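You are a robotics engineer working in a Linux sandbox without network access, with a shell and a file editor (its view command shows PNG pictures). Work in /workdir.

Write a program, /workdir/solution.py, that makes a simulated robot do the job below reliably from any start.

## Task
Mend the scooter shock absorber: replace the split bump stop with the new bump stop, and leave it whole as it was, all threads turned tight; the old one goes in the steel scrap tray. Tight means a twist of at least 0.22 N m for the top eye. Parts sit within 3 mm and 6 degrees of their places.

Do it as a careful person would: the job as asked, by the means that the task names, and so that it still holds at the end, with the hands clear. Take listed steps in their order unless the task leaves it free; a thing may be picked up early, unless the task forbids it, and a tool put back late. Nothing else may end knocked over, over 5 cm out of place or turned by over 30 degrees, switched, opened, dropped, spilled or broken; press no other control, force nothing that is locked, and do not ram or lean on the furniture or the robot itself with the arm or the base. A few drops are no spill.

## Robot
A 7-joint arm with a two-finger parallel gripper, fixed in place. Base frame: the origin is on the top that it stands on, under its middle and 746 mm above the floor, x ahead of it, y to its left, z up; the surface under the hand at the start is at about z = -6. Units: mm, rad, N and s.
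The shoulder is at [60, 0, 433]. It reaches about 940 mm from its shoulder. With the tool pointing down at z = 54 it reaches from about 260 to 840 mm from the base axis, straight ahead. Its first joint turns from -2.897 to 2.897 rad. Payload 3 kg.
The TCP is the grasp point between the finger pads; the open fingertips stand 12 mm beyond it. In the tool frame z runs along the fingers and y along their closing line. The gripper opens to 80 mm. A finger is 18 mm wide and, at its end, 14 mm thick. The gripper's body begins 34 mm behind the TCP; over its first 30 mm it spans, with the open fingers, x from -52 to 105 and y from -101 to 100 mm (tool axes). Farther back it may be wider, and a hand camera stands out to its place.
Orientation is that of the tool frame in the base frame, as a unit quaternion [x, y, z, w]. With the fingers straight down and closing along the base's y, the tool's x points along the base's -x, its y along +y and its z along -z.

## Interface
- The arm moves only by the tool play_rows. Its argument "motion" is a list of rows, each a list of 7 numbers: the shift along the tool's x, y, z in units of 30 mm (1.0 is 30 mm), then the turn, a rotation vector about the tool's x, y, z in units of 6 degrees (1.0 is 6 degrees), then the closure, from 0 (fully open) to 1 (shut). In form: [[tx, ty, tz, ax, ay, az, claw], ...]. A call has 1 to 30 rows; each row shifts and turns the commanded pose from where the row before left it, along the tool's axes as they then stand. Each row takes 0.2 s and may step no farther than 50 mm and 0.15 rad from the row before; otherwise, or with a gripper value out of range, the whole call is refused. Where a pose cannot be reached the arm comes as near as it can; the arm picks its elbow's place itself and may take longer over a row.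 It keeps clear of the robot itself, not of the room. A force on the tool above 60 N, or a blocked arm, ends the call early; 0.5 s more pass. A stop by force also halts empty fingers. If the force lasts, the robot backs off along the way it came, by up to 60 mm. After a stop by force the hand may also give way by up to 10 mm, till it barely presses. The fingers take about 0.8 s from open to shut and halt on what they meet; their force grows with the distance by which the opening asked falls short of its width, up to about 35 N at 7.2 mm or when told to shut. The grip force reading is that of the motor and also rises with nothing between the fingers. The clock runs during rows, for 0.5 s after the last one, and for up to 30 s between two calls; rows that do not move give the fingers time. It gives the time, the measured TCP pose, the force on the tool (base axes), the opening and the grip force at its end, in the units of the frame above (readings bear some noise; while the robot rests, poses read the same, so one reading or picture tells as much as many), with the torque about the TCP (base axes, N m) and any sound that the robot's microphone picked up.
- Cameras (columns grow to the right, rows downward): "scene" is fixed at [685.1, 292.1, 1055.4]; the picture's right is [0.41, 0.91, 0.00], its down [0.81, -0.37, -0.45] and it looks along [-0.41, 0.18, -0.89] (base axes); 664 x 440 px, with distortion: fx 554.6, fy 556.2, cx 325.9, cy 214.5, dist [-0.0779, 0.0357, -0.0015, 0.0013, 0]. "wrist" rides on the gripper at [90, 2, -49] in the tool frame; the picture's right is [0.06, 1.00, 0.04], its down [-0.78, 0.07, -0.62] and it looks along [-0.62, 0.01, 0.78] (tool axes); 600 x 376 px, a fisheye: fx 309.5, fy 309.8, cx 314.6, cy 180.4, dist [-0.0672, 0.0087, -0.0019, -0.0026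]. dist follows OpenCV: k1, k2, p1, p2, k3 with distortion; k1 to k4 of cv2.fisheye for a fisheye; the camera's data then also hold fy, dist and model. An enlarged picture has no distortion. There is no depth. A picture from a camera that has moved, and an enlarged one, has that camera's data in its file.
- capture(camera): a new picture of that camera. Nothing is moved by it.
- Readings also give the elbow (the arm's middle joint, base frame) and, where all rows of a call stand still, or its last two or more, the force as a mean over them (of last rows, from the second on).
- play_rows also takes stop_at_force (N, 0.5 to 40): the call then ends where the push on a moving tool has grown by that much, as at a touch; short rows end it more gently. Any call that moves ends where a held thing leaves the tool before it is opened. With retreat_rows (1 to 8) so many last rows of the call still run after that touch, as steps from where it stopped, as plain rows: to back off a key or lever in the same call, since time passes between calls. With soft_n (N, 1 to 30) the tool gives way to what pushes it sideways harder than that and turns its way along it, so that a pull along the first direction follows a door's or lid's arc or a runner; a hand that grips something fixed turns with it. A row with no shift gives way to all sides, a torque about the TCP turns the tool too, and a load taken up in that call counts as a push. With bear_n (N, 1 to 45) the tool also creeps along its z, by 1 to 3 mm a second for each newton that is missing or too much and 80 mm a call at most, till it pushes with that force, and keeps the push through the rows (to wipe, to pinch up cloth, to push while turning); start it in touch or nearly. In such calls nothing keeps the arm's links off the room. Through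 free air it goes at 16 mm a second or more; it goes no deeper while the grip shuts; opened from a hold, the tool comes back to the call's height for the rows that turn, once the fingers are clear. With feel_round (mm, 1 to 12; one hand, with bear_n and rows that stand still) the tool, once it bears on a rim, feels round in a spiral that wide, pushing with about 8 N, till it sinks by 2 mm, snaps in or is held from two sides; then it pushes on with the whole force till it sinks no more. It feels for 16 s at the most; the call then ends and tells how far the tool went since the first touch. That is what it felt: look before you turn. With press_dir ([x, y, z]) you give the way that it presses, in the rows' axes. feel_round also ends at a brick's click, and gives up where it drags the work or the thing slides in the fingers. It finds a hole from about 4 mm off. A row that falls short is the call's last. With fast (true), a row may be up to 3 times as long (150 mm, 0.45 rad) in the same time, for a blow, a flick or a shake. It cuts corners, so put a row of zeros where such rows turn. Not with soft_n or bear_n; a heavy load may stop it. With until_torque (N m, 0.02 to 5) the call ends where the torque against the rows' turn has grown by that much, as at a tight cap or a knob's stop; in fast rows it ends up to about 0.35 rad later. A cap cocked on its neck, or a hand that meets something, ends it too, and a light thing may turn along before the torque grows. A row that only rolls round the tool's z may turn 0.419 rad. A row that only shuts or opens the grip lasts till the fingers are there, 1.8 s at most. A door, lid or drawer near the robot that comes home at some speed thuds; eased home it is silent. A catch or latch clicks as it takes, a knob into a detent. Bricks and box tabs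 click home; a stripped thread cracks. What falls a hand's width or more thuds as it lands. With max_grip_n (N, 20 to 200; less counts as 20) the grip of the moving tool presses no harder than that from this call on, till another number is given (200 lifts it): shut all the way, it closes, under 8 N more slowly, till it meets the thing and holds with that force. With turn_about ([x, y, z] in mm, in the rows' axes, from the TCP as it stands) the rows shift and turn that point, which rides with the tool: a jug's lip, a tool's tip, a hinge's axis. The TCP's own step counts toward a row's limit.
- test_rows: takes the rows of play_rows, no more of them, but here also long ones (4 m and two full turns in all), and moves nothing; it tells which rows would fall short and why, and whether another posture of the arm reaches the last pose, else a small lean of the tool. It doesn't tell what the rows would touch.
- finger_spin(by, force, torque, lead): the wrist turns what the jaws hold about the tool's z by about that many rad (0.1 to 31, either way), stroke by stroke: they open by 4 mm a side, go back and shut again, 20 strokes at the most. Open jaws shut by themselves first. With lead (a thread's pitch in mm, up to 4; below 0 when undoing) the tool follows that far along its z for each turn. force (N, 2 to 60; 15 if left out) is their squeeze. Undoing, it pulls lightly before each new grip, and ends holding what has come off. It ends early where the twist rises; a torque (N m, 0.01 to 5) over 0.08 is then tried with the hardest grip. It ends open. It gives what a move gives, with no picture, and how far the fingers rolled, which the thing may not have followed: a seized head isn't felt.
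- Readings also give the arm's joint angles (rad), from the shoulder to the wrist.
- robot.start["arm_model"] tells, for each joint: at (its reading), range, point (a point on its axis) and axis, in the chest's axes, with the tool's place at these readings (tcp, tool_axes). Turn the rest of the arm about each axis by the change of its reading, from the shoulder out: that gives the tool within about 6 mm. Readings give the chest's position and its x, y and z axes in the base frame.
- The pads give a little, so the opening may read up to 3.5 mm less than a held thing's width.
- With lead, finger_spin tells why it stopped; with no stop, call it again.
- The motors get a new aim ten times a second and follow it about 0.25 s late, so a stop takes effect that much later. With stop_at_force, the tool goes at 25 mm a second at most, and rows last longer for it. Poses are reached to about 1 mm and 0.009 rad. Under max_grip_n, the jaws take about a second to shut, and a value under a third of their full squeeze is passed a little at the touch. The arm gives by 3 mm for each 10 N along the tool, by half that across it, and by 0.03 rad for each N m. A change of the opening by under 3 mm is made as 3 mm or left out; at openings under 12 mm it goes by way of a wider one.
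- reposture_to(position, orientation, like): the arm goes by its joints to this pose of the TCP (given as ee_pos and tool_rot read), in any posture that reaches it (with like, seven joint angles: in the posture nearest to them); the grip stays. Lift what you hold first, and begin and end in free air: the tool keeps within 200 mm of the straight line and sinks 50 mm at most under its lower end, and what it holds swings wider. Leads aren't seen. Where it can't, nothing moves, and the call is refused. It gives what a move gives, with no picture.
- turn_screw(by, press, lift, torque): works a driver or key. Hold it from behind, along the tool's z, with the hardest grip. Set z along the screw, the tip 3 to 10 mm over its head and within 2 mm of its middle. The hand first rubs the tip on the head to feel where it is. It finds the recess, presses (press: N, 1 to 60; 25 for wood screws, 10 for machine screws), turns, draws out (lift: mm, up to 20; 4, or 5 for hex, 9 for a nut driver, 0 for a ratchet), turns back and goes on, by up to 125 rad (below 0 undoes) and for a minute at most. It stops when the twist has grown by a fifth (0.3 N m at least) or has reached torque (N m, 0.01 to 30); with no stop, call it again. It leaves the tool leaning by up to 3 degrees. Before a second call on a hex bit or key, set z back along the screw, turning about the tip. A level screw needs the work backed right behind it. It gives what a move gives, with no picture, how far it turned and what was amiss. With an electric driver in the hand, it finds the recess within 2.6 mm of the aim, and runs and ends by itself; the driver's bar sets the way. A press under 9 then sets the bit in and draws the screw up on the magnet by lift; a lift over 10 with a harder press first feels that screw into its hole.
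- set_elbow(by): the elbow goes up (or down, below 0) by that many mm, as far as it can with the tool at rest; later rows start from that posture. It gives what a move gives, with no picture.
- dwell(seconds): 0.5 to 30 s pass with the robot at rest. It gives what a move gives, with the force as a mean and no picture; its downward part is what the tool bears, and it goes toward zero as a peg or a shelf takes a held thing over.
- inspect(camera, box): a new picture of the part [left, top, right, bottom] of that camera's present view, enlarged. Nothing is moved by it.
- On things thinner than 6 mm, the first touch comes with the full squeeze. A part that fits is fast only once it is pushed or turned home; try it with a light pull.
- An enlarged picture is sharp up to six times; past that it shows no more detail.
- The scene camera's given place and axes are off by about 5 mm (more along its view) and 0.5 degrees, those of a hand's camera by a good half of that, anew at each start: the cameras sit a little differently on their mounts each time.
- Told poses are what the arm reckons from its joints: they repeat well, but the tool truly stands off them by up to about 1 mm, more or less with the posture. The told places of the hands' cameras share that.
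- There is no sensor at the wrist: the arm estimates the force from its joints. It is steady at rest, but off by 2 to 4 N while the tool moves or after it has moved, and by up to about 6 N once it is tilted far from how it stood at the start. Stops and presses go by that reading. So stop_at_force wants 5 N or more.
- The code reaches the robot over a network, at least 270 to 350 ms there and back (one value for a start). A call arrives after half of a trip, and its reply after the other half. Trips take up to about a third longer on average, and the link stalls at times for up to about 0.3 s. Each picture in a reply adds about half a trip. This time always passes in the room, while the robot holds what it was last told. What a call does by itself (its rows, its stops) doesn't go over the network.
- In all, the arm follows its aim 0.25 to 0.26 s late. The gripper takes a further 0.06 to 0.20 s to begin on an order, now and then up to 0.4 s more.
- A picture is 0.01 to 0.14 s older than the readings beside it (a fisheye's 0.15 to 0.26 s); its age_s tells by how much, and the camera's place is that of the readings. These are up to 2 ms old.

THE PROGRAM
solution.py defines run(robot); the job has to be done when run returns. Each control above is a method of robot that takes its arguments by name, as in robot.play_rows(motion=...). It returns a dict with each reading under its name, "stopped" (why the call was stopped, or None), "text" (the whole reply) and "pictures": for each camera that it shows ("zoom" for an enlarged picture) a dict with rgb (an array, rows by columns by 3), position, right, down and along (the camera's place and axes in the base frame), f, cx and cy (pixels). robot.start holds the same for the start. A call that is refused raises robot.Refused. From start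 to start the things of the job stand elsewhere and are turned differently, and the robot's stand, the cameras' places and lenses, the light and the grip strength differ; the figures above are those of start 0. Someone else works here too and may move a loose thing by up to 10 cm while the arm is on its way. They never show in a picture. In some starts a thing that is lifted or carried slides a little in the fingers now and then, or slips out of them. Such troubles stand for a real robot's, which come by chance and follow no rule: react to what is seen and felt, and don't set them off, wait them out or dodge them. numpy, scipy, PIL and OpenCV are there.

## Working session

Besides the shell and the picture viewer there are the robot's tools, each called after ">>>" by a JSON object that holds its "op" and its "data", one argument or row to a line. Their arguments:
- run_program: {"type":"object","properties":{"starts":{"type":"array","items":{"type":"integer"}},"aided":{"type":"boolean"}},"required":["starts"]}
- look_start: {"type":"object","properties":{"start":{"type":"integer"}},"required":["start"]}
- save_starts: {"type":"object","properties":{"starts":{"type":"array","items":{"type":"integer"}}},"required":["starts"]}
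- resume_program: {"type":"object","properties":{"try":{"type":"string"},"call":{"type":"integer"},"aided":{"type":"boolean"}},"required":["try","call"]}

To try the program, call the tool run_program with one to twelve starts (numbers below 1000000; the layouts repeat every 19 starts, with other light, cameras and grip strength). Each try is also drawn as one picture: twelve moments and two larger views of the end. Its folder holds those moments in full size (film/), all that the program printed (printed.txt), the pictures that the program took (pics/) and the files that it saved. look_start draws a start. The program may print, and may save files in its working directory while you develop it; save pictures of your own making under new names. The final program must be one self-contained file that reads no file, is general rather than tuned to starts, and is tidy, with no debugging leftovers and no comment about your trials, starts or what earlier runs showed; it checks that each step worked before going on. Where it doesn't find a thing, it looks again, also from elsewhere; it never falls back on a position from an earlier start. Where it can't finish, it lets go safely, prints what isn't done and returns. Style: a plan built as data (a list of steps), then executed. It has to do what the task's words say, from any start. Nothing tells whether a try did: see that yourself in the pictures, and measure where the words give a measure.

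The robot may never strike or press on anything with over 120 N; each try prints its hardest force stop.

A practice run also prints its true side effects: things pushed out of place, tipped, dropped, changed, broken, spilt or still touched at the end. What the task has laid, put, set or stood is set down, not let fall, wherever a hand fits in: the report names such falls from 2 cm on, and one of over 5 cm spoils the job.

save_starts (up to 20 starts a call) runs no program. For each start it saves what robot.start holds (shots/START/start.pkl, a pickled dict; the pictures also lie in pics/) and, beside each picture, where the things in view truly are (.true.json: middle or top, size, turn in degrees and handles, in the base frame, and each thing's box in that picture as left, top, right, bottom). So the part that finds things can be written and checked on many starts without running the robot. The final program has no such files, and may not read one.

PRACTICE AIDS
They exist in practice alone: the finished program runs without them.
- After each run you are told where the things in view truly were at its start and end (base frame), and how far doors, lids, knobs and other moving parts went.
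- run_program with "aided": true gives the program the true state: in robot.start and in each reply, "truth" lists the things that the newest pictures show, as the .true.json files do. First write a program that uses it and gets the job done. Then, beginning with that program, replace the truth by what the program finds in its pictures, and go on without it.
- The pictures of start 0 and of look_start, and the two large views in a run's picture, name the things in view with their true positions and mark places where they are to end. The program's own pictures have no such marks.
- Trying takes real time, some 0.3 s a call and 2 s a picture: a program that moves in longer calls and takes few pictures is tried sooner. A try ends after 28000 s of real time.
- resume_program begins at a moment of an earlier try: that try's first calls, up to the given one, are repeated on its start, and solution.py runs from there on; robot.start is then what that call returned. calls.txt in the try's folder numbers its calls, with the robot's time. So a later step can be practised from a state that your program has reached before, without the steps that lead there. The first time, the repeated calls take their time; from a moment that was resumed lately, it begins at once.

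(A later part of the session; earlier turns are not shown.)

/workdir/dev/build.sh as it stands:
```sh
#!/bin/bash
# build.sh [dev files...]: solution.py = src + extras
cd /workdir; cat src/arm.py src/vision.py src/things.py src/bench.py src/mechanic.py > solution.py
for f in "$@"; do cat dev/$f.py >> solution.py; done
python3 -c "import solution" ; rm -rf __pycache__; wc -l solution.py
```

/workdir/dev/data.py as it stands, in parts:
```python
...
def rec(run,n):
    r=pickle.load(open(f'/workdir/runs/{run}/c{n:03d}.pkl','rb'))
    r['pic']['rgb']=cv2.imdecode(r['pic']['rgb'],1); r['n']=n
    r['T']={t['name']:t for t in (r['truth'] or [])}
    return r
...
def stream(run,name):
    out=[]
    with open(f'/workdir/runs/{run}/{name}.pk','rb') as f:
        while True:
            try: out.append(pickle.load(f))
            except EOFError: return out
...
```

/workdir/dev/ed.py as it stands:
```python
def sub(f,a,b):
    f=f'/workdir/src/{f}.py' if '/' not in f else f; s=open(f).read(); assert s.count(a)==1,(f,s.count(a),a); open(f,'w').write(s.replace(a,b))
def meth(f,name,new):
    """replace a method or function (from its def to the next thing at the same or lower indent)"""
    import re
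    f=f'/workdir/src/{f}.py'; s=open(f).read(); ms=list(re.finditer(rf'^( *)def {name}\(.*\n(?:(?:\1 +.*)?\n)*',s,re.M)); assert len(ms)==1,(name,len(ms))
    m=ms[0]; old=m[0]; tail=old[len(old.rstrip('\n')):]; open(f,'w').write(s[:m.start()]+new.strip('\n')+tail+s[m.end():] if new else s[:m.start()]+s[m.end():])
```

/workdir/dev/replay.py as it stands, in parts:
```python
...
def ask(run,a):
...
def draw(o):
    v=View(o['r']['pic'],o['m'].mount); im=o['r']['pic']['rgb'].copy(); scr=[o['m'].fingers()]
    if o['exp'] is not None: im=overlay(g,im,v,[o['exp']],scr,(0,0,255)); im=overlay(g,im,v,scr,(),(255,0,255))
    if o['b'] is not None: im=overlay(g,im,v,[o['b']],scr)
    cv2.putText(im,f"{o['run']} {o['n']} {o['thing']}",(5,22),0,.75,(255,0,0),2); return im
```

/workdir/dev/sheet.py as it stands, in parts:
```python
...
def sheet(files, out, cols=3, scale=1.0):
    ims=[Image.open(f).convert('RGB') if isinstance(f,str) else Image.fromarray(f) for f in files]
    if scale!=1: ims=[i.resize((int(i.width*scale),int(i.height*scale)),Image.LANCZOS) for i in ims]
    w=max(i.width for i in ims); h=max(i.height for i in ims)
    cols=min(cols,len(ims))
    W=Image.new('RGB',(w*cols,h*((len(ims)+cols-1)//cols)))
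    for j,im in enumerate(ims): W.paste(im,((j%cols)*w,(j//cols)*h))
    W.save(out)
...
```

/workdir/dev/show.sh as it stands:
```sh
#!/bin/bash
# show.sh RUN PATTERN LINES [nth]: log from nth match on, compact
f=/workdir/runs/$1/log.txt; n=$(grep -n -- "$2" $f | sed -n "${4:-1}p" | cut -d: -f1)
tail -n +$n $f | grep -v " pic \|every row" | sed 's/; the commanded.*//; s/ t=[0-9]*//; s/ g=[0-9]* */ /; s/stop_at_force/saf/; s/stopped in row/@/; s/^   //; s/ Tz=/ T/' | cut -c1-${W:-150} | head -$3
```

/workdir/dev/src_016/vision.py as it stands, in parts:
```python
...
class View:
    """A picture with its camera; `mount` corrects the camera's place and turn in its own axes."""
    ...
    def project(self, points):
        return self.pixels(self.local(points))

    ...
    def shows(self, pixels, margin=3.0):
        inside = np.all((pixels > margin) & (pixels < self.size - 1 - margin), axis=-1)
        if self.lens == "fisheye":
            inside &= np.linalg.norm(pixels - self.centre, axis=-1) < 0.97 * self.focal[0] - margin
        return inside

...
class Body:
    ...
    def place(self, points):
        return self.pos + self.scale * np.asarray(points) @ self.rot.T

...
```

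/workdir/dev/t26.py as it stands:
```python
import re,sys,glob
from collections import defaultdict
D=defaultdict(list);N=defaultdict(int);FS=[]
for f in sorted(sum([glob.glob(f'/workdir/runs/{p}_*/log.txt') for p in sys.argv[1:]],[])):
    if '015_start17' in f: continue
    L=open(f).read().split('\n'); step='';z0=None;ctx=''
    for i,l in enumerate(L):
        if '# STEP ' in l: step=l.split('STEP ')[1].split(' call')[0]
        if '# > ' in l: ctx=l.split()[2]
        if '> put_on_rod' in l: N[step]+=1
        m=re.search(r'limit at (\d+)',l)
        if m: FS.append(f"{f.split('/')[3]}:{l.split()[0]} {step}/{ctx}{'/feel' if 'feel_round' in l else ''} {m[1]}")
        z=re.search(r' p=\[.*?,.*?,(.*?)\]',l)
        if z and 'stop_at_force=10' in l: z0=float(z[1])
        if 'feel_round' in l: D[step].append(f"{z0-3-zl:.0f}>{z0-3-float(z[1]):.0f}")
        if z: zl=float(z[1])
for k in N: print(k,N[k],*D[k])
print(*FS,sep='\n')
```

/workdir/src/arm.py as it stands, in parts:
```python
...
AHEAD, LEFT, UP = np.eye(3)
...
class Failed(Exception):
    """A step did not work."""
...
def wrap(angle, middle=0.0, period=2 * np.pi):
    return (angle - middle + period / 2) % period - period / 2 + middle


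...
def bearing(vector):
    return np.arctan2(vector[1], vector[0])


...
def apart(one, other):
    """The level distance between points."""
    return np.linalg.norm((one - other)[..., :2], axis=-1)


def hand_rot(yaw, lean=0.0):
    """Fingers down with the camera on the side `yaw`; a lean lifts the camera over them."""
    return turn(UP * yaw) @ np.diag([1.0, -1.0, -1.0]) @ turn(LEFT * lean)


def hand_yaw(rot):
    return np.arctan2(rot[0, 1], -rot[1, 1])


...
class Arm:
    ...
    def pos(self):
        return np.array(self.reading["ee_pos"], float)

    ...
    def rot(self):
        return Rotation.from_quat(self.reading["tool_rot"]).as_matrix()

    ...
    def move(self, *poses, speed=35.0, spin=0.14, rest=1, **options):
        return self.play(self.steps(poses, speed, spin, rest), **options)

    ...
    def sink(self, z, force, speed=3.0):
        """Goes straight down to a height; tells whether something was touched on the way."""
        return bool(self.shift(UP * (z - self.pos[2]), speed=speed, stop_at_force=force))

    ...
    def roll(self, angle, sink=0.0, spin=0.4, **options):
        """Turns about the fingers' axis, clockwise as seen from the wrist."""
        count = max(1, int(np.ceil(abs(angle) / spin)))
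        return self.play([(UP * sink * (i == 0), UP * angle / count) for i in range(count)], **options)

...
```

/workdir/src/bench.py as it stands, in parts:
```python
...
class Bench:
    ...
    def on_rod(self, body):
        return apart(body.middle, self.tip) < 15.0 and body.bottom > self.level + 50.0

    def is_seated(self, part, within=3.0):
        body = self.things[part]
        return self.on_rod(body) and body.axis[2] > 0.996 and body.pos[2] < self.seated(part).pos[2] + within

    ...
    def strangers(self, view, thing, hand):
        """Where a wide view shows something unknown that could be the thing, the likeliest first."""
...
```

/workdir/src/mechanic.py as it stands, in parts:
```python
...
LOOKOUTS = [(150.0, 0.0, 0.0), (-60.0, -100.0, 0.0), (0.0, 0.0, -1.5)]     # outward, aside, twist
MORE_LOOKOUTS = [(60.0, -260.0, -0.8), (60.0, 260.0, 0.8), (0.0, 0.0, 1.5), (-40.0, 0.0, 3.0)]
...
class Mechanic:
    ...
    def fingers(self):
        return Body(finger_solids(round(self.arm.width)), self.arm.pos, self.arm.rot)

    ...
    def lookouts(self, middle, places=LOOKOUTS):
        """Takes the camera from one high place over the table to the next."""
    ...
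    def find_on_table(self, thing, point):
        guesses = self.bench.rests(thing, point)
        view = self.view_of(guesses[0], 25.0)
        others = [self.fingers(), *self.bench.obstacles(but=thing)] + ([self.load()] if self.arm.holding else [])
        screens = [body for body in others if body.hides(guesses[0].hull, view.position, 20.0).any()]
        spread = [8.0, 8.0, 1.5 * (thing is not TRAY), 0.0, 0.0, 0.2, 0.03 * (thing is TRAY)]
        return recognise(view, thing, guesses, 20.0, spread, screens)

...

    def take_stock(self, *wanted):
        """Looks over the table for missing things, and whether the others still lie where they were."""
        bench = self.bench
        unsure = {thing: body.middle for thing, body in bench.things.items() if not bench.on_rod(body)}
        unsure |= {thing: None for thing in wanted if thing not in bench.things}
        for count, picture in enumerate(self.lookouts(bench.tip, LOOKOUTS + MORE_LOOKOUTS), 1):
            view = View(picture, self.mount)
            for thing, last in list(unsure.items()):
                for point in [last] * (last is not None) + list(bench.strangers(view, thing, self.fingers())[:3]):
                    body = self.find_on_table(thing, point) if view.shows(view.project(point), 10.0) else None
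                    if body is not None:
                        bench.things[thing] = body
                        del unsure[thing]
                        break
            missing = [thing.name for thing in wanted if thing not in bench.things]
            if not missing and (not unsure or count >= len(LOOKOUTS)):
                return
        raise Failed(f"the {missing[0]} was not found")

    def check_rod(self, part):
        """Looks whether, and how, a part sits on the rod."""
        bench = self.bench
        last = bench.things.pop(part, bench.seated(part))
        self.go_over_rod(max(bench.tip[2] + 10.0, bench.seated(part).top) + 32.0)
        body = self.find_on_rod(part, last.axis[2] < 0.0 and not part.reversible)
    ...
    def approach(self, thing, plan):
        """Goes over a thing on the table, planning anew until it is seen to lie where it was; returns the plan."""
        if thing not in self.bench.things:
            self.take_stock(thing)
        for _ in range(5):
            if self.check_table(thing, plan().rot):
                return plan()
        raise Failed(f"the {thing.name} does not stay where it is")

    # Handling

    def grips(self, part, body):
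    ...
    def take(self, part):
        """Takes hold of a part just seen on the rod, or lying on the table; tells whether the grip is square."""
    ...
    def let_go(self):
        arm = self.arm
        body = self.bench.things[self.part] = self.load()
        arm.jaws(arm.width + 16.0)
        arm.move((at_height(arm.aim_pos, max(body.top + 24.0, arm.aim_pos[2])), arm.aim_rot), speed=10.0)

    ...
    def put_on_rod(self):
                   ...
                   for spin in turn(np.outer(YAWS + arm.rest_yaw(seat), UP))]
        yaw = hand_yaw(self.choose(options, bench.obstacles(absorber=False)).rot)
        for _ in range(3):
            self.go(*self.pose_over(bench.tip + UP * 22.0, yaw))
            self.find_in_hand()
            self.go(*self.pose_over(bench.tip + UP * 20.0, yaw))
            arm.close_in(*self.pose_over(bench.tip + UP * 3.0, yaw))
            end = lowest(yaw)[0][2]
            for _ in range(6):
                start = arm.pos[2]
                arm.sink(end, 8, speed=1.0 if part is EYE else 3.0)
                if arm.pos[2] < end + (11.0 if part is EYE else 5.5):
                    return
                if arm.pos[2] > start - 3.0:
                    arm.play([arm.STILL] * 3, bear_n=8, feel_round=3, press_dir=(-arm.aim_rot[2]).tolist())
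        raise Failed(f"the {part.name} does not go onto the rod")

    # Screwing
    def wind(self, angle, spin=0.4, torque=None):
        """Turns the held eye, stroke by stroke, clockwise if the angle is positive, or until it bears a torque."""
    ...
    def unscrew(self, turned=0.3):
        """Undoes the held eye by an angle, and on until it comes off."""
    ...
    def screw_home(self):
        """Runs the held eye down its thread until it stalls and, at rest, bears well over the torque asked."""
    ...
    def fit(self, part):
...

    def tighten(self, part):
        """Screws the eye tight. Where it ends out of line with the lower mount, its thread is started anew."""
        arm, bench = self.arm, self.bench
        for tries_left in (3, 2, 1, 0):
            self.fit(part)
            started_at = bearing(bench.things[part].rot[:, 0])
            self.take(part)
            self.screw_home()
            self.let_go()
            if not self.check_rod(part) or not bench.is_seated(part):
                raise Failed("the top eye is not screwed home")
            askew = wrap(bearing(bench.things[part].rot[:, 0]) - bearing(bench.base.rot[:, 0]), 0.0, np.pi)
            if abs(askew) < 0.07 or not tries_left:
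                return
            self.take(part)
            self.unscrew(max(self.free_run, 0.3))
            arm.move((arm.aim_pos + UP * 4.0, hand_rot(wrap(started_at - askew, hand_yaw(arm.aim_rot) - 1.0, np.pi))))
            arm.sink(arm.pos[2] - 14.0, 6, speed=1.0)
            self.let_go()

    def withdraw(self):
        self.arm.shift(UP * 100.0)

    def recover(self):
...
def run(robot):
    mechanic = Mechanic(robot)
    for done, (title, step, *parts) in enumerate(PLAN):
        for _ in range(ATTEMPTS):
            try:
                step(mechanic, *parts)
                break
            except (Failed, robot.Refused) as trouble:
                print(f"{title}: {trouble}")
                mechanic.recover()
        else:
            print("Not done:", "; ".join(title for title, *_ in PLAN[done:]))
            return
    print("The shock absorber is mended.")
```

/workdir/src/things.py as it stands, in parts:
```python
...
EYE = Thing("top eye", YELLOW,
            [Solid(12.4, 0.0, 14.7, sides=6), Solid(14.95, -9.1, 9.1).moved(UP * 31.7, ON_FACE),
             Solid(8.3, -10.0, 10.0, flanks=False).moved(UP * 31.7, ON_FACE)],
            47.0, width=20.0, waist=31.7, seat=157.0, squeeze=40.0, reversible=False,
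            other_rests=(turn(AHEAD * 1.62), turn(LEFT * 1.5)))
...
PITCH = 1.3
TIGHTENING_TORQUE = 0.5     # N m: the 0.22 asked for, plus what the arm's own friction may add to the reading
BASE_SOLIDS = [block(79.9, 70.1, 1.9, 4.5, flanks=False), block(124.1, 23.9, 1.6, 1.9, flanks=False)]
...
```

```bash
cd /workdir && grep -c "heard" runs/020*/log.txt; python3 - <<'EOF'
import glob,cv2,numpy as np
fs=sorted(glob.glob('runs/020_*/log.txt')); W,H=430,330
im=np.full((H*2,W*3,3),255,np.uint8)
C=dict(start=(0,0,0),undo=(255,0,0),after=(0,160,0),step=(0,0,255)); C['until0.35']=(255,0,255); C['until0.5']=(0,140,255)
for k,f in enumerate(fs):
    P=lambda a,t:(int(k%3*W+(a+35)*5),int(k//3*H+(1.5-t)*H/2.4))
    for t in (-.5,0,.5,1): cv2.line(im,P(-30,t),P(45,t),(190,190,190)); cv2.putText(im,str(t),P(-35,t),0,.35,(0,0,0))
    for a in range(-30,41,10): cv2.line(im,P(a,-.8),P(a,1.4),(190,190,190) if a else (0,0,0))
    cv2.putText(im,f.split('/')[1],P(-30,1.35),0,.45,(0,0,0)); last=None
    for l in open(f):
        if 'CURVE' in l:
            _,_,tag,a,t,e,w=l.split(); p=P(float(a),float(t)); cv2.circle(im,p,2+('until' in tag)*2,C[tag],-1)
            if last and (last[0]==tag or tag=='after'): cv2.line(im,last[1],p,C[tag])
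            last=tag,p
cv2.imwrite('dev/a.png',im)
EOF
```

```text
runs/020_start43/log.txt:0
runs/020_start46/log.txt:0
runs/020_start47/log.txt:0
runs/020_start49/log.txt:0
runs/020_start50/log.txt:0
```

View /workdir/dev/a.png

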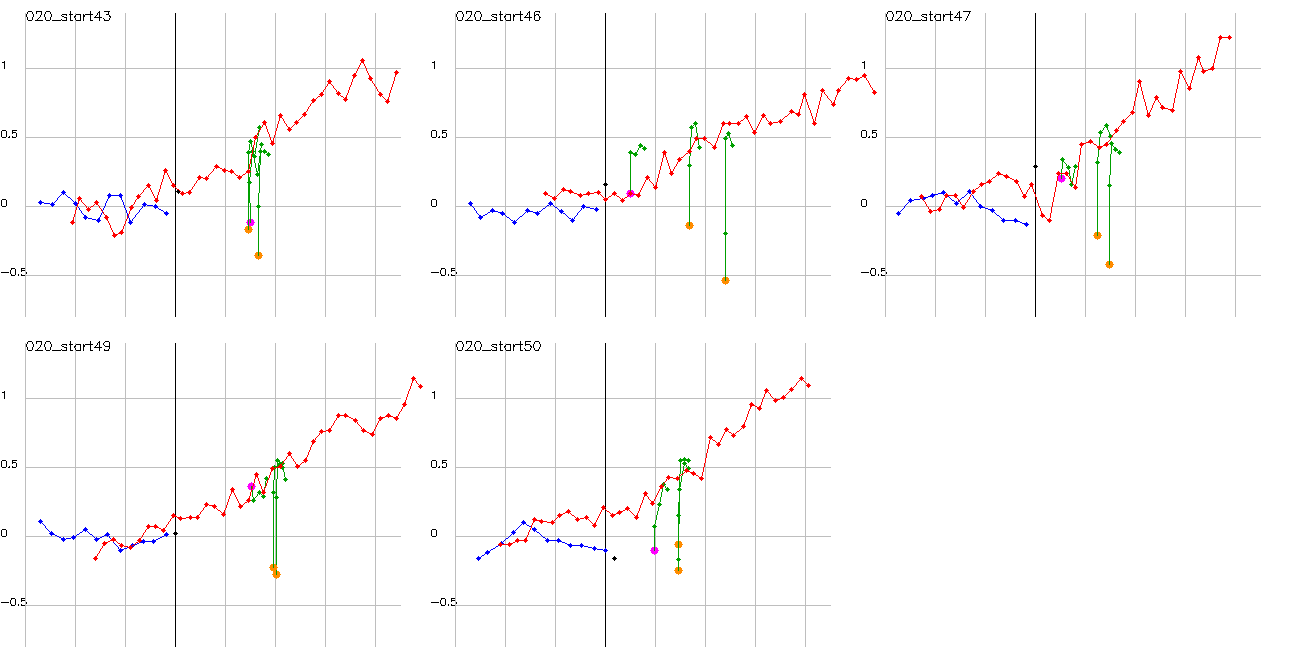

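```bash
cd /workdir && cat > /tmp/p.py <<'EOF'
import sys; sys.path.insert(0,'/workdir/dev')
from ed import *
sub('mechanic','''        for _ in range(5):
            self.wind(5 * np.pi, spin=0.05, torque=TIGHTENING_TORQUE)
            for _ in range(4):
                arm.roll(0.015)
                if arm.torque > TIGHTENING_TORQUE:
                    return
''','''        for _ in range(6):
            self.wind(5 * np.pi, spin=0.05, torque=TIGHTENING_TORQUE)
            borne = []
            for _ in range(8):
                arm.roll(0.02)
                borne.append(arm.torque)
                if sum(borne[-3:]) / 3 > TIGHTENING_TORQUE:
                    return
''')
meth('mechanic','tighten','''
    def tighten(self, part):
        """Screws the eye tight. Where it can't end in line with the lower mount, its thread is started anew."""
        arm, bench = self.arm, self.bench
        for tries_left in (3, 2, 1, 0):
            self.fit(part)
            started_at = bearing(bench.things[part].rot[:, 0])
            self.take(part)
            self.screw_home()
            short = wrap(hand_yaw(arm.rot) - bearing(bench.base.rot[:, 0]), 0.0, np.pi)
            if -0.06 < short < 0.2:
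                arm.roll(max(short, 0.0), spin=0.03)
                break
            if tries_left:
                self.unscrew(max(self.free_run, 0.3))
                yaw = wrap(started_at - short + 0.07, hand_yaw(arm.aim_rot) - 1.0, np.pi)
                arm.move((arm.aim_pos + UP * 4.0, hand_rot(yaw)))
                arm.sink(arm.pos[2] - 14.0, 6, speed=1.0)
                self.let_go()
        self.let_go()
        if not self.check_rod(part) or not bench.is_seated(part):
            raise Failed("the top eye is not screwed home")
''')
sub('things',"TIGHTENING_TORQUE = 0.5     #","TIGHTENING_TORQUE = 0.45    #")
EOF
python3 /tmp/p.py; python3 dev/t26.py 018 019 | cut -c1-200 | tail -30; W=200 dev/show.sh 019_start42 "STEPFAIL" 26
```

```text
fit the new bump stop 22 30>59 17>59 17>59 14>57 16>58
fit the stop ring 22 20>54 16>48
fit the dust sleeve 23 42>107
fit the coil spring 21
fit the top plate 22
screw the top eye on tight 21
019_start47:235 fit the new bump stop/put_on_rod/feel 60
# STEPFAIL fit the stop ring the part slipped out of the fingers
# > recover
242 [1] p=[399.1,61.9,218.6] y=-169.4 tl=0.2 F=[1.0,-0.1,-0.5] T-0.07 w=45.0 
243 [12] p=[399.3,60.9,400.1] y=-169.4 tl=0.3 F=[-0.2,-1.3,-1.0] T-0.25 w=45.0 
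244 reposture_toposition=[399.1,61.8,400.0] like=[0.606,-0.063,0.307,2.855,0.051,0.349,0.176] orientation=[-0.08998645185257202,0.9959429895746968,0.0,0.0] p=[399.2,61.4,399.9] y=-169.4 tl=0.3 F=[2.5,
# STEP fit the stop ring call 244 free_run 21.4343248448748
245 [11] p=[282.3,280.4,211.6] y=-128.6 tl=0.2 F=[-1.4,-1.3,-0.1] T0.04 w=45.0 
# ROD steel stop ring NONE unseen
# > take_stock steel stop ring
247 [15] p=[375.7,398.3,400.2] y=-128.2 tl=28.5 F=[-2.4,-0.6,-0.3] T-0.05 w=45.0 
# TABLE scrap tray err [-0.4,-1.3,0.9] yaw 103.6 tilt 0.0 (0.92, 1.0) true [508,321,4] yaw 104 tilt 0
# TABLE top eye err [-0.7,-0.1,2.0] yaw 29.8 tilt 0.0 (0.91, 0.84) true [407,205,16] yaw -150 tilt 0
# TABLE top plate err [-1.5,-0.3,0.8] yaw -0.7 tilt 0.0 (0.98, 1.0) true [383,113,-2] yaw 3 tilt 0
# TABLE coil spring err [-2.2,0.6,2.2] yaw -1.9 tilt 0.0 (0.99, 1.0) true [501,189,31] yaw 18 tilt 0
# TABLE dust sleeve err [-1.4,-0.0,0.6] yaw -0.6 tilt 0.0 (0.89, 1.0) true [474,97,27] yaw 3 tilt 0
# TABLE split bump stop err [-0.3,-1.1,-0.7] yaw 2.9 tilt 0.0 (0.85, 0.91) true [516,326,5] yaw 19 tilt 0
# TABLE steel stop ring NONE unseen
# TABLE steel stop ring err [258.3,299.1,5.8] yaw 130.2 tilt 90.0 (0.8, 0.82) unseen
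# > take steel stop ring
# FAILED in choose the hand has no room or no reach there
# STEPFAIL fit the stop ring the hand has no room or no reach there
# > recover
257 [1] p=[375.6,398.2,400.3] y=-128.3 tl=28.5 F=[-2.4,-0.6,-0.2] T-0.06 w=45.0 
258 [1] p=[375.6,398.2,400.3] y=-128.2 tl=28.5 F=[-2.4,-0.6,-0.2] T-0.05 w=45.0 
259 reposture_toposition=[376.0698238188222,398.1252135136006,400.0] like=[0.606,-0.063,0.307,2.855,0.051,0.349,0.176] orientation=[-0.43480104919616214,0.9005265390969422,0.0,0.0] p=[375.8,398.4,399.
# STEP fit the stop ring call 259 free_run 21.4343248448748
```

```bash
cd /workdir && grep -n "borne\|short\b" src/mechanic.py | head -20; grep -n TIGHTENING_TORQUE src/things.py; grep -n -B1 "TABLE steel stop ring" runs/019_start42/log.txt | tail -32 | cut -c1-130 | grep -v "^--" | head -14; cat dev/v.py
```

```text
424:            borne = []
427:                borne.append(arm.torque)
428:                if sum(borne[-3:]) / 3 > TIGHTENING_TORQUE:
531:            short = wrap(hand_yaw(arm.rot) - bearing(bench.base.rot[:, 0]), 0.0, np.pi)
532:            if -0.06 < short < 0.2:
533:                arm.roll(max(short, 0.0), spin=0.03)
537:                yaw = wrap(started_at - short + 0.07, hand_yaw(arm.aim_rot) - 1.0, np.pi)
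51:TIGHTENING_TORQUE = 0.45    # N m: the 0.22 asked for, plus what the arm's own friction may add to the reading
238-181 pic wrist zoom
239:   # TABLE steel stop ring err [-0.4,0.2,-0.5] yaw 0.1 tilt 0.0 (0.94, 1.0) true [402,21,-3] yaw -12 tilt 0
314-232 pic wrist zoom
315:   # TABLE steel stop ring err [-0.4,0.1,-0.6] yaw 1.7 tilt 0.0 (0.94, 1.0) true [402,21,-3] yaw -12 tilt 0
353-255 pic wrist zoom
354:   # TABLE steel stop ring NONE unseen
355-256 pic wrist zoom
356:   # TABLE steel stop ring err [258.3,299.1,5.8] yaw 130.2 tilt 90.0 (0.8, 0.82) unseen
"""v.py RUN n n n [RUN n ...] : show recorded pictures"""
from data import *
ims=[]
for a in sys.argv[1:]:
    if '_' in a: run=a
    else: im=rec(run,int(a))['pic']['rgb'].copy(); cv2.putText(im,f'{run} {a}',(5,20),0,.6,(255,0,0),2); ims.append(im)
if os.path.exists('/workdir/dev/a.png'): os.remove('/workdir/dev/a.png')
sheet(ims,'/workdir/dev/a.png',int(os.environ.get('C',4)),float(os.environ.get('S',.7)))
```

```bash
cd /workdir/dev && python3 - <<'EOF'
from replay import *
run='019_start42'; asks={x['n']:x for x in stream(run,'asks')}
ims=[rec(run,248)['pic']['rgb'].copy()]+[draw(ask(run,asks[n])) for n in (255,256,252)]
print([asks[n]['extra'] for n in (255,256)])
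sheet(ims,'a.png',2,1.0)
EOF
```

```text
[array([506.4, 328.7,  -6.6]), array([250.4, 312.7,  -6.6])]
```

View /workdir/dev/a.png

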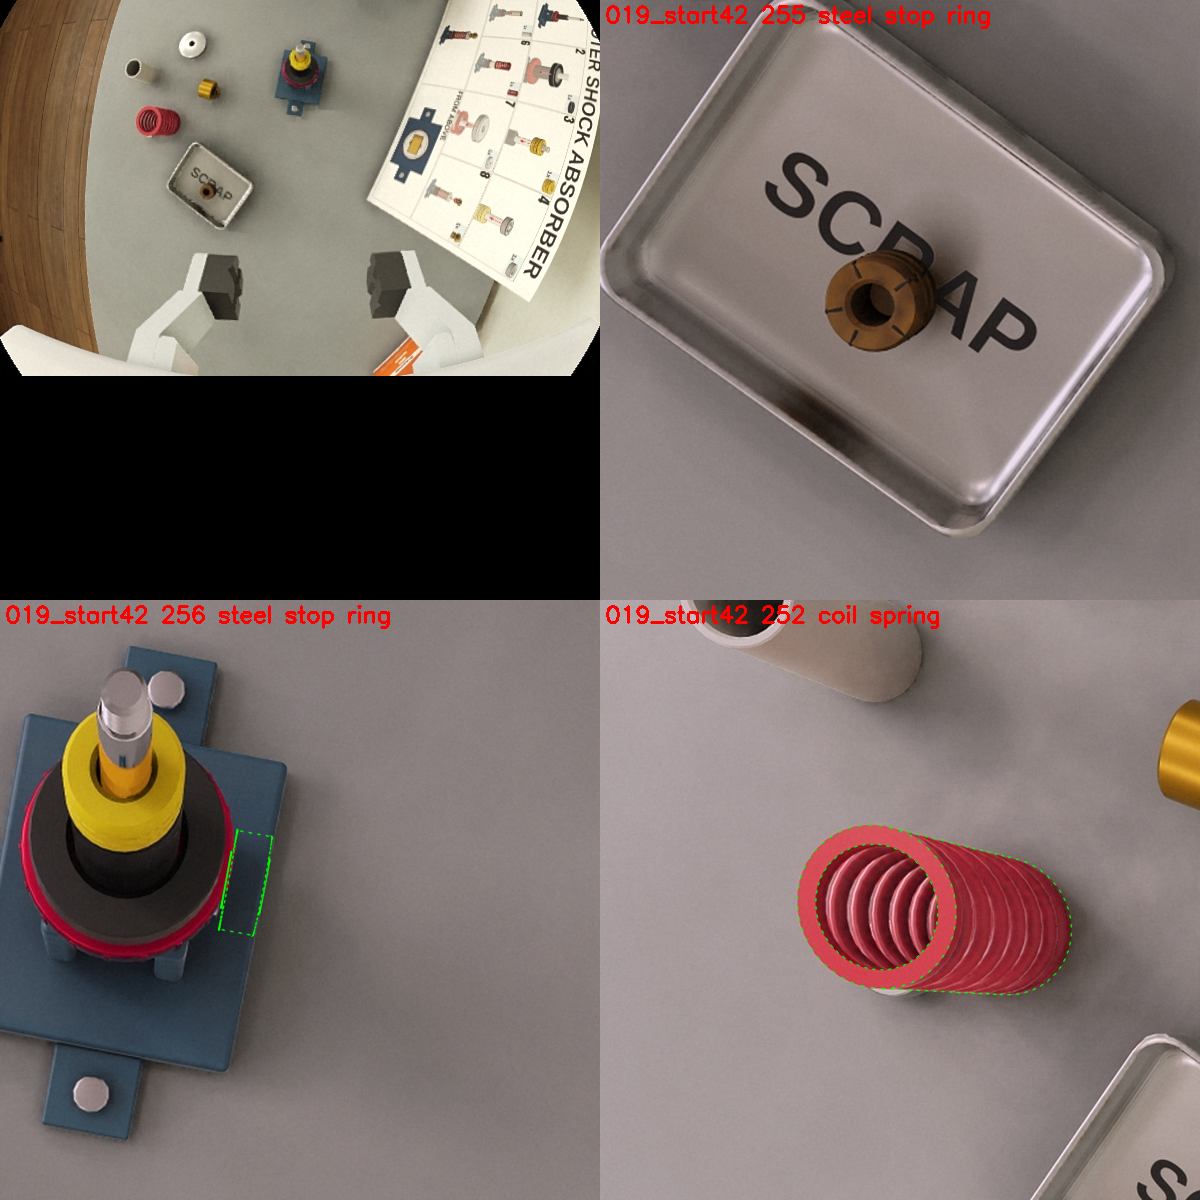

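```bash
cd /workdir && cat > /tmp/p.py <<'EOF'
import sys; sys.path.insert(0,'/workdir/dev')
from ed import *
meth('mechanic','take_stock','''
    def take_stock(self, *wanted):
        """Looks over the table until the wanted things and the known ones have been seen twice at one place."""
        bench = self.bench
        sightings = {thing: [body] for thing, body in bench.things.items() if not bench.on_rod(body)}
        sightings |= {thing: [] for thing in wanted if thing not in bench.things}
        for count, picture in enumerate(self.lookouts(bench.tip, LOOKOUTS + MORE_LOOKOUTS), 1):
            view = View(picture, self.mount)
            for thing, earlier in list(sightings.items()):
                points = [body.middle for body in earlier] + list(bench.strangers(view, thing, self.fingers())[:3])
                finds = (self.find_on_table(thing, point) for point in points if view.shows(view.project(point), 10.0))
                body = next(filter(None, finds), None)
                if body and any(apart(body.middle, each.middle) < 8.0 * thing.slack for each in earlier):
                    bench.things[thing] = body
                    del sightings[thing]
                elif body:
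                    earlier.append(body)
            if not sightings or (count >= len(LOOKOUTS) and sightings.keys().isdisjoint(wanted)):
                return
        for thing in sightings.keys() - bench.things.keys():
            if not sightings[thing]:
                raise Failed(f"the {thing.name} was not found")
            bench.things[thing] = sightings[thing][-1]
''')
sub('mechanic','''            for _ in range(6):
                start = arm.pos[2]
                arm.sink(end, 8, speed=1.0 if part is EYE else 3.0)
''','''            for force in (8, 10, 12, 14, 16, 18):
                start = arm.pos[2]
                arm.sink(end, force if part.soft else 8, speed=1.0 if part is EYE else 3.0)
''')
sub('mechanic','if arm.pos[2] > start - 3.0:','if arm.pos[2] > start - 3.0 and not part.soft:')
EOF
python3 /tmp/p.py; for f in runs/01[689]_*/log.txt; do awk '/STEP fit the new/{on=1} /STEP fit the stop/{on=0} on&&/stop_at_force=8|bear_n/{match($0,/p=\[[^]]*\]/); split(substr($0,RSTART+3,RLENGTH-4),a,","); match($0,/w=[0-9.]*/); printf "%s%s(%s) ", /bear/?"FEEL":"", a[3], substr($0,RSTART+2,RLENGTH-2); n++} END{print ""}' $f | awk 'NF>1'; done
```

```text
178.8(23.9) FEEL165.4(24.1) 165.1(24.1) FEEL135.8(24.1) 137.9(24.1) 
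174.2(23.1) FEEL132.5(23.4) 134.2(23.4) 
174.0(23.1) FEEL131.9(23.1) 134.0(23.1) 
177.2(24.4) FEEL135.8(24.4) 139.2(24.4) 
181.0(25.1) 141.6(25.4) 
182.5(23.8) 170.8(23.8) 170.7(23.8) FEEL141.2(23.8) 144.9(23.8) 
165.0(22.7) 126.3(22.7) 
175.0(23.2) 174.7(23.4) FEEL132.2(23.4) 135.2(23.4) 
166.5(23.2) 128.2(22.9) 
164.2(22.1) 163.7(22.2) FEEL121.6(22.2) 124.5(22.2) 
163.7(20.6) 163.4(21.0) FEEL120.8(21.0) 122.7(21.0) 
173.9(23.0) 173.7(23.2) FEEL132.1(23.1) 133.9(23.1) 
```

```bash
cd /workdir && cat > /tmp/p.py <<'EOF'
import sys; sys.path.insert(0,'/workdir/dev')
from ed import *
sub('mechanic','for force in (8, 10, 12, 14, 16, 18):','for _ in range(6):')
sub('mechanic','force if part.soft else 8','15 if part.soft else 8')
sub('mechanic','if arm.pos[2] > start - 3.0 and not part.soft:','if arm.pos[2] > start - 3.0:')
EOF
python3 /tmp/p.py
dev/build.sh logger hooks
```

```text
1501 solution.py
```

>>> {"op": "run_program", "data": {
  "starts": [42,45,47,51,52,53,54,55,56,57,58,59],
  "aided": true
}}

```text
start 42: the program ran to its end; ended at 1151 s after 571 calls; force stops 0; side effects: none; picture: runs/021_start42/film.png
truly, at the start (base frame, mm): spring seat middle [283.0, 281.0, 59.0], turned 40.0 degrees; new bump stop middle [335.0, 391.0, 1.0], turned -155.0 degrees; dust sleeve middle [283.0, 281.0, 99.0], turned 40.0 degrees; coil spring middle [283.0, 281.0, 103.0], turned 40.0 degrees; top plate middle [283.0, 281.0, 148.0], turned 40.0 degrees; top eye middle [283.0, 281.0, 177.0], turned 40.0 degrees; scrap top [508.0, 321.0, -4.0], turned 104.0 degrees; steel scrap tray middle [508.0, 321.0, 4.0], turned 104.0 degrees
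truly, at the end (base frame, mm): spring seat middle [283.0, 281.0, 59.0], turned 40.0 degrees; dust sleeve middle [283.0, 281.0, 99.0], turned 39.0 degrees; coil spring middle [283.0, 281.0, 103.0], turned 45.0 degrees; top plate middle [283.0, 281.0, 148.0], turned 35.0 degrees; top eye middle [283.0, 281.0, 177.0], turned 41.0 degrees; split bump stop middle [515.0, 325.0, 5.0], turned 20.0 degrees; scrap top [508.0, 321.0, -4.0], turned 104.0 degrees; leaflet middle [89.0, 494.0, 128.0], turned 26.0 degrees; steel scrap tray middle [508.0, 321.0, 4.0], turned 104.0 degrees
fit the new bump stop: the part slipped out of the fingers
The shock absorber is mended.

start 45: the program ran to its end; ended at 1064 s after 521 calls; force stops 0; side effects: none; picture: runs/021_start45/film.png
truly, at the start (base frame, mm): spring seat middle [196.0, 340.0, 56.0], turned 43.0 degrees; new bump stop middle [445.0, 502.0, 4.0], turned -142.0 degrees; dust sleeve middle [196.0, 340.0, 93.0], turned 43.0 degrees; coil spring middle [196.0, 340.0, 97.0], turned 43.0 degrees; top plate middle [196.0, 340.0, 139.0], turned 43.0 degrees; top eye middle [196.0, 340.0, 167.0], turned 27.0 degrees; scrap top [294.0, 271.0, -1.0], turned 54.0 degrees; steel scrap tray middle [294.0, 271.0, 7.0], turned 54.0 degrees
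truly, at the end (base frame, mm): spring seat middle [196.0, 341.0, 56.0], turned 43.0 degrees; dust sleeve middle [197.0, 340.0, 93.0], turned 38.0 degrees; coil spring middle [196.0, 341.0, 97.0], turned 44.0 degrees; top plate middle [197.0, 341.0, 138.0], turned 103.0 degrees; top eye middle [196.0, 340.0, 166.0], turned 45.0 degrees; split bump stop middle [310.0, 258.0, 7.0], turned -23.0 degrees; scrap top [294.0, 271.0, -1.0], turned 54.0 degrees; steel scrap tray middle [294.0, 271.0, 7.0], turned 54.0 degrees; leaflet middle [119.0, 591.0, 123.0], turned 41.0 degrees
The shock absorber is mended.

start 47: the program ran to its end; ended at 1406 s after 694 calls; force stops 0; side effects: none; picture: runs/021_start47/film.png
truly, at the start (base frame, mm): spring seat middle [105.0, 429.0, 61.0], turned 50.0 degrees; new bump stop middle [100.0, 572.0, 4.0], turned -43.0 degrees; coil spring middle [105.0, 429.0, 104.0], turned 50.0 degrees; top plate middle [105.0, 429.0, 148.0], turned 50.0 degrees; top eye middle [105.0, 429.0, 177.0], turned 50.0 degrees; scrap top [328.0, 579.0, -1.0], turned -154.0 degrees
truly, at the end (base frame, mm): spring seat middle [105.0, 429.0, 61.0], turned 50.0 degrees; coil spring middle [105.0, 428.0, 104.0], turned 54.0 degrees; top plate middle [105.0, 430.0, 148.0], turned 47.0 degrees; top eye middle [105.0, 429.0, 177.0], turned 50.0 degrees; split bump stop middle [330.0, 585.0, 8.0], turned 24.0 degrees; scrap top [328.0, 579.0, -1.0], turned -155.0 degrees; leaflet middle [-61.0, 594.0, 139.0], turned 49.0 degrees; steel scrap tray middle [328.0, 579.0, 7.0], turned -155.0 degrees
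The shock absorber is mended.

start 51: the program ran to its end; ended at 1206 s after 595 calls; force stops 0; side effects: none; picture: runs/021_start51/film.png
truly, at the start (base frame, mm): spring seat middle [320.0, 455.0, 55.0], turned 43.0 degrees; new bump stop middle [223.0, 361.0, 2.0], turned -1.0 degrees; coil spring middle [320.0, 455.0, 95.0], turned 43.0 degrees; top plate middle [320.0, 455.0, 137.0], turned 43.0 degrees; top eye middle [320.0, 455.0, 165.0], turned 170.0 degrees; scrap top [438.0, 600.0, -2.0], turned -104.0 degrees
truly, at the end (base frame, mm): spring seat middle [320.0, 455.0, 55.0], turned 43.0 degrees; coil spring middle [320.0, 455.0, 95.0], turned 40.0 degrees; top plate middle [319.0, 454.0, 136.0], turned 12.0 degrees; top eye middle [320.0, 455.0, 164.0], turned 44.0 degrees; split bump stop middle [443.0, 610.0, 6.0], turned 42.0 degrees; scrap top [438.0, 601.0, -2.0], turned -104.0 degrees; steel scrap tray middle [438.0, 601.0, 6.0], turned -104.0 degrees; leaflet middle [135.0, 682.0, 128.0], turned 51.0 degrees
fit the stop ring: the part slipped out of the fingers
The shock absorber is mended.

start 52: the program ran to its end; ended at 1046 s after 559 calls; force stops 0; side effects: none; picture: runs/021_start52/film.png
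truly, at the start (base frame, mm): spring seat middle [240.0, 497.0, 61.0], turned 49.0 degrees; new bump stop middle [482.0, 552.0, 1.0], turned -89.0 degrees; dust sleeve middle [240.0, 497.0, 103.0], turned 49.0 degrees; coil spring middle [240.0, 497.0, 107.0], turned 49.0 degrees; top plate middle [240.0, 497.0, 154.0], turned 49.0 degrees; top eye middle [240.0, 497.0, 185.0], turned 49.0 degrees; scrap top [366.0, 648.0, -5.0], turned -180.0 degrees
truly, at the end (base frame, mm): spring seat middle [240.0, 498.0, 61.0], turned 49.0 degrees; coil spring middle [240.0, 498.0, 107.0], turned 50.0 degrees; top plate middle [240.0, 498.0, 154.0], turned 54.0 degrees; top eye middle [240.0, 497.0, 185.0], turned 50.0 degrees; split bump stop middle [366.0, 656.0, 5.0], turned 43.0 degrees; scrap top [366.0, 648.0, -5.0], turned -180.0 degrees; leaflet middle [130.0, 704.0, 123.0], turned 47.0 degrees; steel scrap tray middle [366.0, 648.0, 3.0], turned -180.0 degrees
The shock absorber is mended.

start 53: the program ran to its end; ended at 839 s after 428 calls; force stops 0; side effects: none; picture: runs/021_start53/film.png
truly, at the start (base frame, mm): spring seat middle [156.0, 461.0, 65.0], turned 46.0 degrees; new bump stop middle [161.0, 577.0, 6.0], turned -152.0 degrees; dust sleeve middle [156.0, 461.0, 106.0], turned 46.0 degrees; coil spring middle [156.0, 461.0, 110.0], turned 46.0 degrees; top plate middle [156.0, 461.0, 156.0], turned 46.0 degrees; top eye middle [156.0, 461.0, 186.0], turned 46.0 degrees; scrap top [384.0, 424.0, 0.0], turned -178.0 degrees; leaflet middle [10.0, 685.0, 125.0], turned 67.0 degrees
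truly, at the end (base frame, mm): spring seat middle [156.0, 461.0, 65.0], turned 46.0 degrees; coil spring middle [156.0, 461.0, 110.0], turned 50.0 degrees; top plate middle [156.0, 461.0, 156.0], turned 43.0 degrees; top eye middle [156.0, 461.0, 186.0], turned 46.0 degrees; split bump stop middle [393.0, 427.0, 10.0], turned -8.0 degrees; scrap top [384.0, 424.0, 0.0], turned -178.0 degrees; leaflet middle [10.0, 685.0, 125.0], turned 67.0 degrees; steel scrap tray middle [384.0, 424.0, 8.0], turned -178.0 degrees
The shock absorber is mended.

start 54: the program ran to its end; ended at 1191 s after 582 calls; force stops 0; side effects: none; picture: runs/021_start54/film.png
truly, at the start (base frame, mm): spring seat middle [394.0, 87.0, 62.0], turned -2.0 degrees; new bump stop middle [454.0, 8.0, 4.0], turned -28.0 degrees; dust sleeve middle [394.0, 87.0, 102.0], turned -2.0 degrees; coil spring middle [394.0, 87.0, 106.0], turned -2.0 degrees; top plate middle [394.0, 87.0, 151.0], turned -2.0 degrees; top eye middle [394.0, 87.0, 183.0], turned 25.0 degrees; scrap top [545.0, -40.0, -2.0], turned -133.0 degrees; leaflet middle [325.0, 386.0, 135.0], turned -6.0 degrees
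truly, at the end (base frame, mm): spring seat middle [394.0, 87.0, 62.0], turned -2.0 degrees; dust sleeve middle [393.0, 87.0, 102.0], turned 4.0 degrees; coil spring middle [393.0, 88.0, 106.0], turned 5.0 degrees; top plate middle [393.0, 87.0, 151.0], turned 3.0 degrees; top eye middle [394.0, 87.0, 181.0], turned 0.0 degrees; split bump stop middle [553.0, -38.0, 7.0], turned -16.0 degrees; scrap top [546.0, -40.0, -2.0], turned -133.0 degrees; steel scrap tray middle [546.0, -40.0, 6.0], turned -133.0 degrees; leaflet middle [325.0, 386.0, 135.0], turned -6.0 degrees
The shock absorber is mended.

start 55: the program ran to its end; ended at 1085 s after 545 calls; force stops 1, the hardest at 60 N; side effects: none; picture: runs/021_start55/film.png
truly, at the start (base frame, mm): spring seat middle [361.0, 333.0, 66.0], turned 40.0 degrees; new bump stop middle [543.0, 405.0, 7.0], turned 171.0 degrees; coil spring middle [361.0, 333.0, 110.0], turned 40.0 degrees; top plate middle [361.0, 333.0, 156.0], turned 40.0 degrees; top eye middle [361.0, 333.0, 186.0], turned -108.0 degrees; scrap top [604.0, 475.0, 2.0], turned 151.0 degrees; leaflet middle [230.0, 492.0, 125.0], turned 59.0 degrees
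truly, at the end (base frame, mm): spring seat middle [361.0, 333.0, 65.0], turned 40.0 degrees; coil spring middle [361.0, 332.0, 110.0], turned 33.0 degrees; top plate middle [361.0, 333.0, 155.0], turned 35.0 degrees; top eye middle [361.0, 333.0, 185.0], turned 41.0 degrees; split bump stop middle [615.0, 481.0, 11.0], turned 25.0 degrees; scrap top [605.0, 475.0, 2.0], turned 151.0 degrees; leaflet middle [230.0, 492.0, 125.0], turned 59.0 degrees; steel scrap tray middle [605.0, 475.0, 10.0], turned 151.0 degrees
The shock absorber is mended.

start 56: the program ran to its end; ended at 1083 s after 551 calls; force stops 0; side effects: none; picture: runs/021_start56/film.png
truly, at the start (base frame, mm): spring seat middle [292.0, 449.0, 65.0], turned 41.0 degrees; new bump stop middle [521.0, 495.0, 6.0], turned -148.0 degrees; coil spring middle [292.0, 449.0, 110.0], turned 41.0 degrees; top plate middle [292.0, 449.0, 157.0], turned 41.0 degrees; top eye middle [292.0, 449.0, 187.0], turned 41.0 degrees; scrap top [391.0, 613.0, 0.0], turned -64.0 degrees
truly, at the end (base frame, mm): spring seat middle [292.0, 449.0, 65.0], turned 41.0 degrees; coil spring middle [292.0, 450.0, 110.0], turned 39.0 degrees; top plate middle [292.0, 448.0, 156.0], turned 45.0 degrees; top eye middle [292.0, 449.0, 187.0], turned 42.0 degrees; split bump stop middle [393.0, 619.0, 10.0], turned 39.0 degrees; scrap top [391.0, 614.0, 0.0], turned -64.0 degrees; leaflet middle [95.0, 648.0, 123.0], turned 34.0 degrees; steel scrap tray middle [391.0, 614.0, 8.0], turned -64.0 degrees
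The shock absorber is mended.

start 57: the program ran to its end; ended at 1108 s after 572 calls; force stops 0; side effects: none; picture: runs/021_start57/film.png
truly, at the start (base frame, mm): spring seat middle [219.0, 372.0, 61.0], turned 49.0 degrees; new bump stop middle [250.0, 476.0, 3.0], turned 123.0 degrees; dust sleeve middle [219.0, 372.0, 101.0], turned 49.0 degrees; coil spring middle [219.0, 372.0, 106.0], turned 49.0 degrees; top plate middle [219.0, 372.0, 151.0], turned 49.0 degrees; top eye middle [219.0, 372.0, 181.0], turned 49.0 degrees; scrap top [381.0, 664.0, -3.0], turned 31.0 degrees
truly, at the end (base frame, mm): spring seat middle [219.0, 372.0, 61.0], turned 48.0 degrees; dust sleeve middle [219.0, 372.0, 101.0], turned 53.0 degrees; coil spring middle [219.0, 373.0, 106.0], turned 43.0 degrees; top plate middle [219.0, 372.0, 151.0], turned 46.0 degrees; top eye middle [219.0, 372.0, 181.0], turned 53.0 degrees; split bump stop middle [386.0, 670.0, 7.0], turned 42.0 degrees; scrap top [382.0, 665.0, -3.0], turned 31.0 degrees; leaflet middle [80.0, 530.0, 132.0], turned 47.0 degrees
The shock absorber is mended.

start 58: the program ran to its end; ended at 1089 s after 520 calls; force stops 0; side effects: none; picture: runs/021_start58/film.png
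truly, at the start (base frame, mm): spring seat middle [259.0, 435.0, 66.0], turned 40.0 degrees; new bump stop middle [359.0, 384.0, 8.0], turned 151.0 degrees; coil spring middle [259.0, 435.0, 111.0], turned 40.0 degrees; top plate middle [259.0, 435.0, 157.0], turned 40.0 degrees; top eye middle [259.0, 435.0, 188.0], turned 79.0 degrees; scrap top [382.0, 715.0, 2.0], turned 38.0 degrees
truly, at the end (base frame, mm): spring seat middle [259.0, 434.0, 66.0], turned 41.0 degrees; coil spring middle [259.0, 433.0, 111.0], turned 42.0 degrees; top plate middle [259.0, 434.0, 157.0], turned 40.0 degrees; top eye middle [259.0, 435.0, 187.0], turned 41.0 degrees; split bump stop middle [384.0, 722.0, 12.0], turned 37.0 degrees; scrap top [382.0, 715.0, 2.0], turned 38.0 degrees; leaflet middle [34.0, 516.0, 127.0], turned 53.0 degrees
The shock absorber is mended.

start 59: the program ran to its end; ended at 1201 s after 628 calls; force stops 0; side effects: none; picture: runs/021_start59/film.png
truly, at the start (base frame, mm): spring seat middle [175.0, 371.0, 56.0], turned 41.0 degrees; new bump stop middle [276.0, 514.0, 1.0], turned 111.0 degrees; dust sleeve middle [175.0, 371.0, 94.0], turned 41.0 degrees; coil spring middle [175.0, 371.0, 97.0], turned 41.0 degrees; top plate middle [175.0, 371.0, 140.0], turned 41.0 degrees; top eye middle [175.0, 371.0, 169.0], turned -79.0 degrees; scrap top [319.0, 384.0, -3.0], turned 63.0 degrees
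truly, at the end (base frame, mm): spring seat middle [175.0, 371.0, 56.0], turned 41.0 degrees; coil spring middle [176.0, 371.0, 97.0], turned 48.0 degrees; top plate middle [176.0, 371.0, 140.0], turned -91.0 degrees; top eye middle [175.0, 371.0, 168.0], turned 42.0 degrees; split bump stop middle [329.0, 396.0, 5.0], turned 18.0 degrees; scrap top [320.0, 384.0, -3.0], turned 63.0 degrees; leaflet middle [28.0, 490.0, 122.0], turned 42.0 degrees; steel scrap tray middle [320.0, 384.0, 5.0], turned 63.0 degrees
take off the top plate: the part slipped out of the fingers
fit the top plate: the part slipped out of the fingers
The shock absorber is mended.
```

```bash
cd /workdir && ls && ls dev && cat dev/build.sh && wc -l src/*.py && python3 dev/t26.py 021 | tail -30
```

```text
dev
pics
runs
shots
solution.py
src
start0
a.png
arm_old.py
b.png
base.py
build.sh
c.png
cal.pkl
calib.py
cands.pkl
catch.py
cock.py
curve.py
d.png
data.py
drops.py
ed.py
hooks.py
lg.sh
logger.py
nones.py
p1.py
proto.py
replay.py
sheet.py
sheet0.png
sheet1.png
sheet2.png
sheet3.png
shots.py
show.sh
src_014
src_015
src_016
t1.py
t10.py
t11.py
t12.py
t13.py
t14.py
t15.py
t16.py
t17.py
t18.py
t19.py
t2.py
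t20.py
t21.py
t22.py
t23.py
t24.py
t25.py
t26.py
t27.py
t28.py
t29.py
t3.py
t4.py
t5.py
t6.out
t6.py
t7.py
t8.py
t9.py
v.py
#!/bin/bash
# build.sh [dev files...]: solution.py = src + extras
cd /workdir; cat src/arm.py src/vision.py src/things.py src/bench.py src/mechanic.py > solution.py
for f in "$@"; do cat dev/$f.py >> solution.py; done
python3 -c "import solution" ; rm -rf __pycache__; wc -l solution.py
  223 src/arm.py
  147 src/bench.py
  602 src/mechanic.py
   76 src/things.py
  349 src/vision.py
 1397 total
fit the new bump stop 13 16>32 31>60
fit the stop ring 13
fit the dust sleeve 12 52>105
fit the coil spring 12
fit the top plate 13
screw the top eye on tight 12
021_start55:229 fit the new bump stop/put_on_rod/feel 60
```

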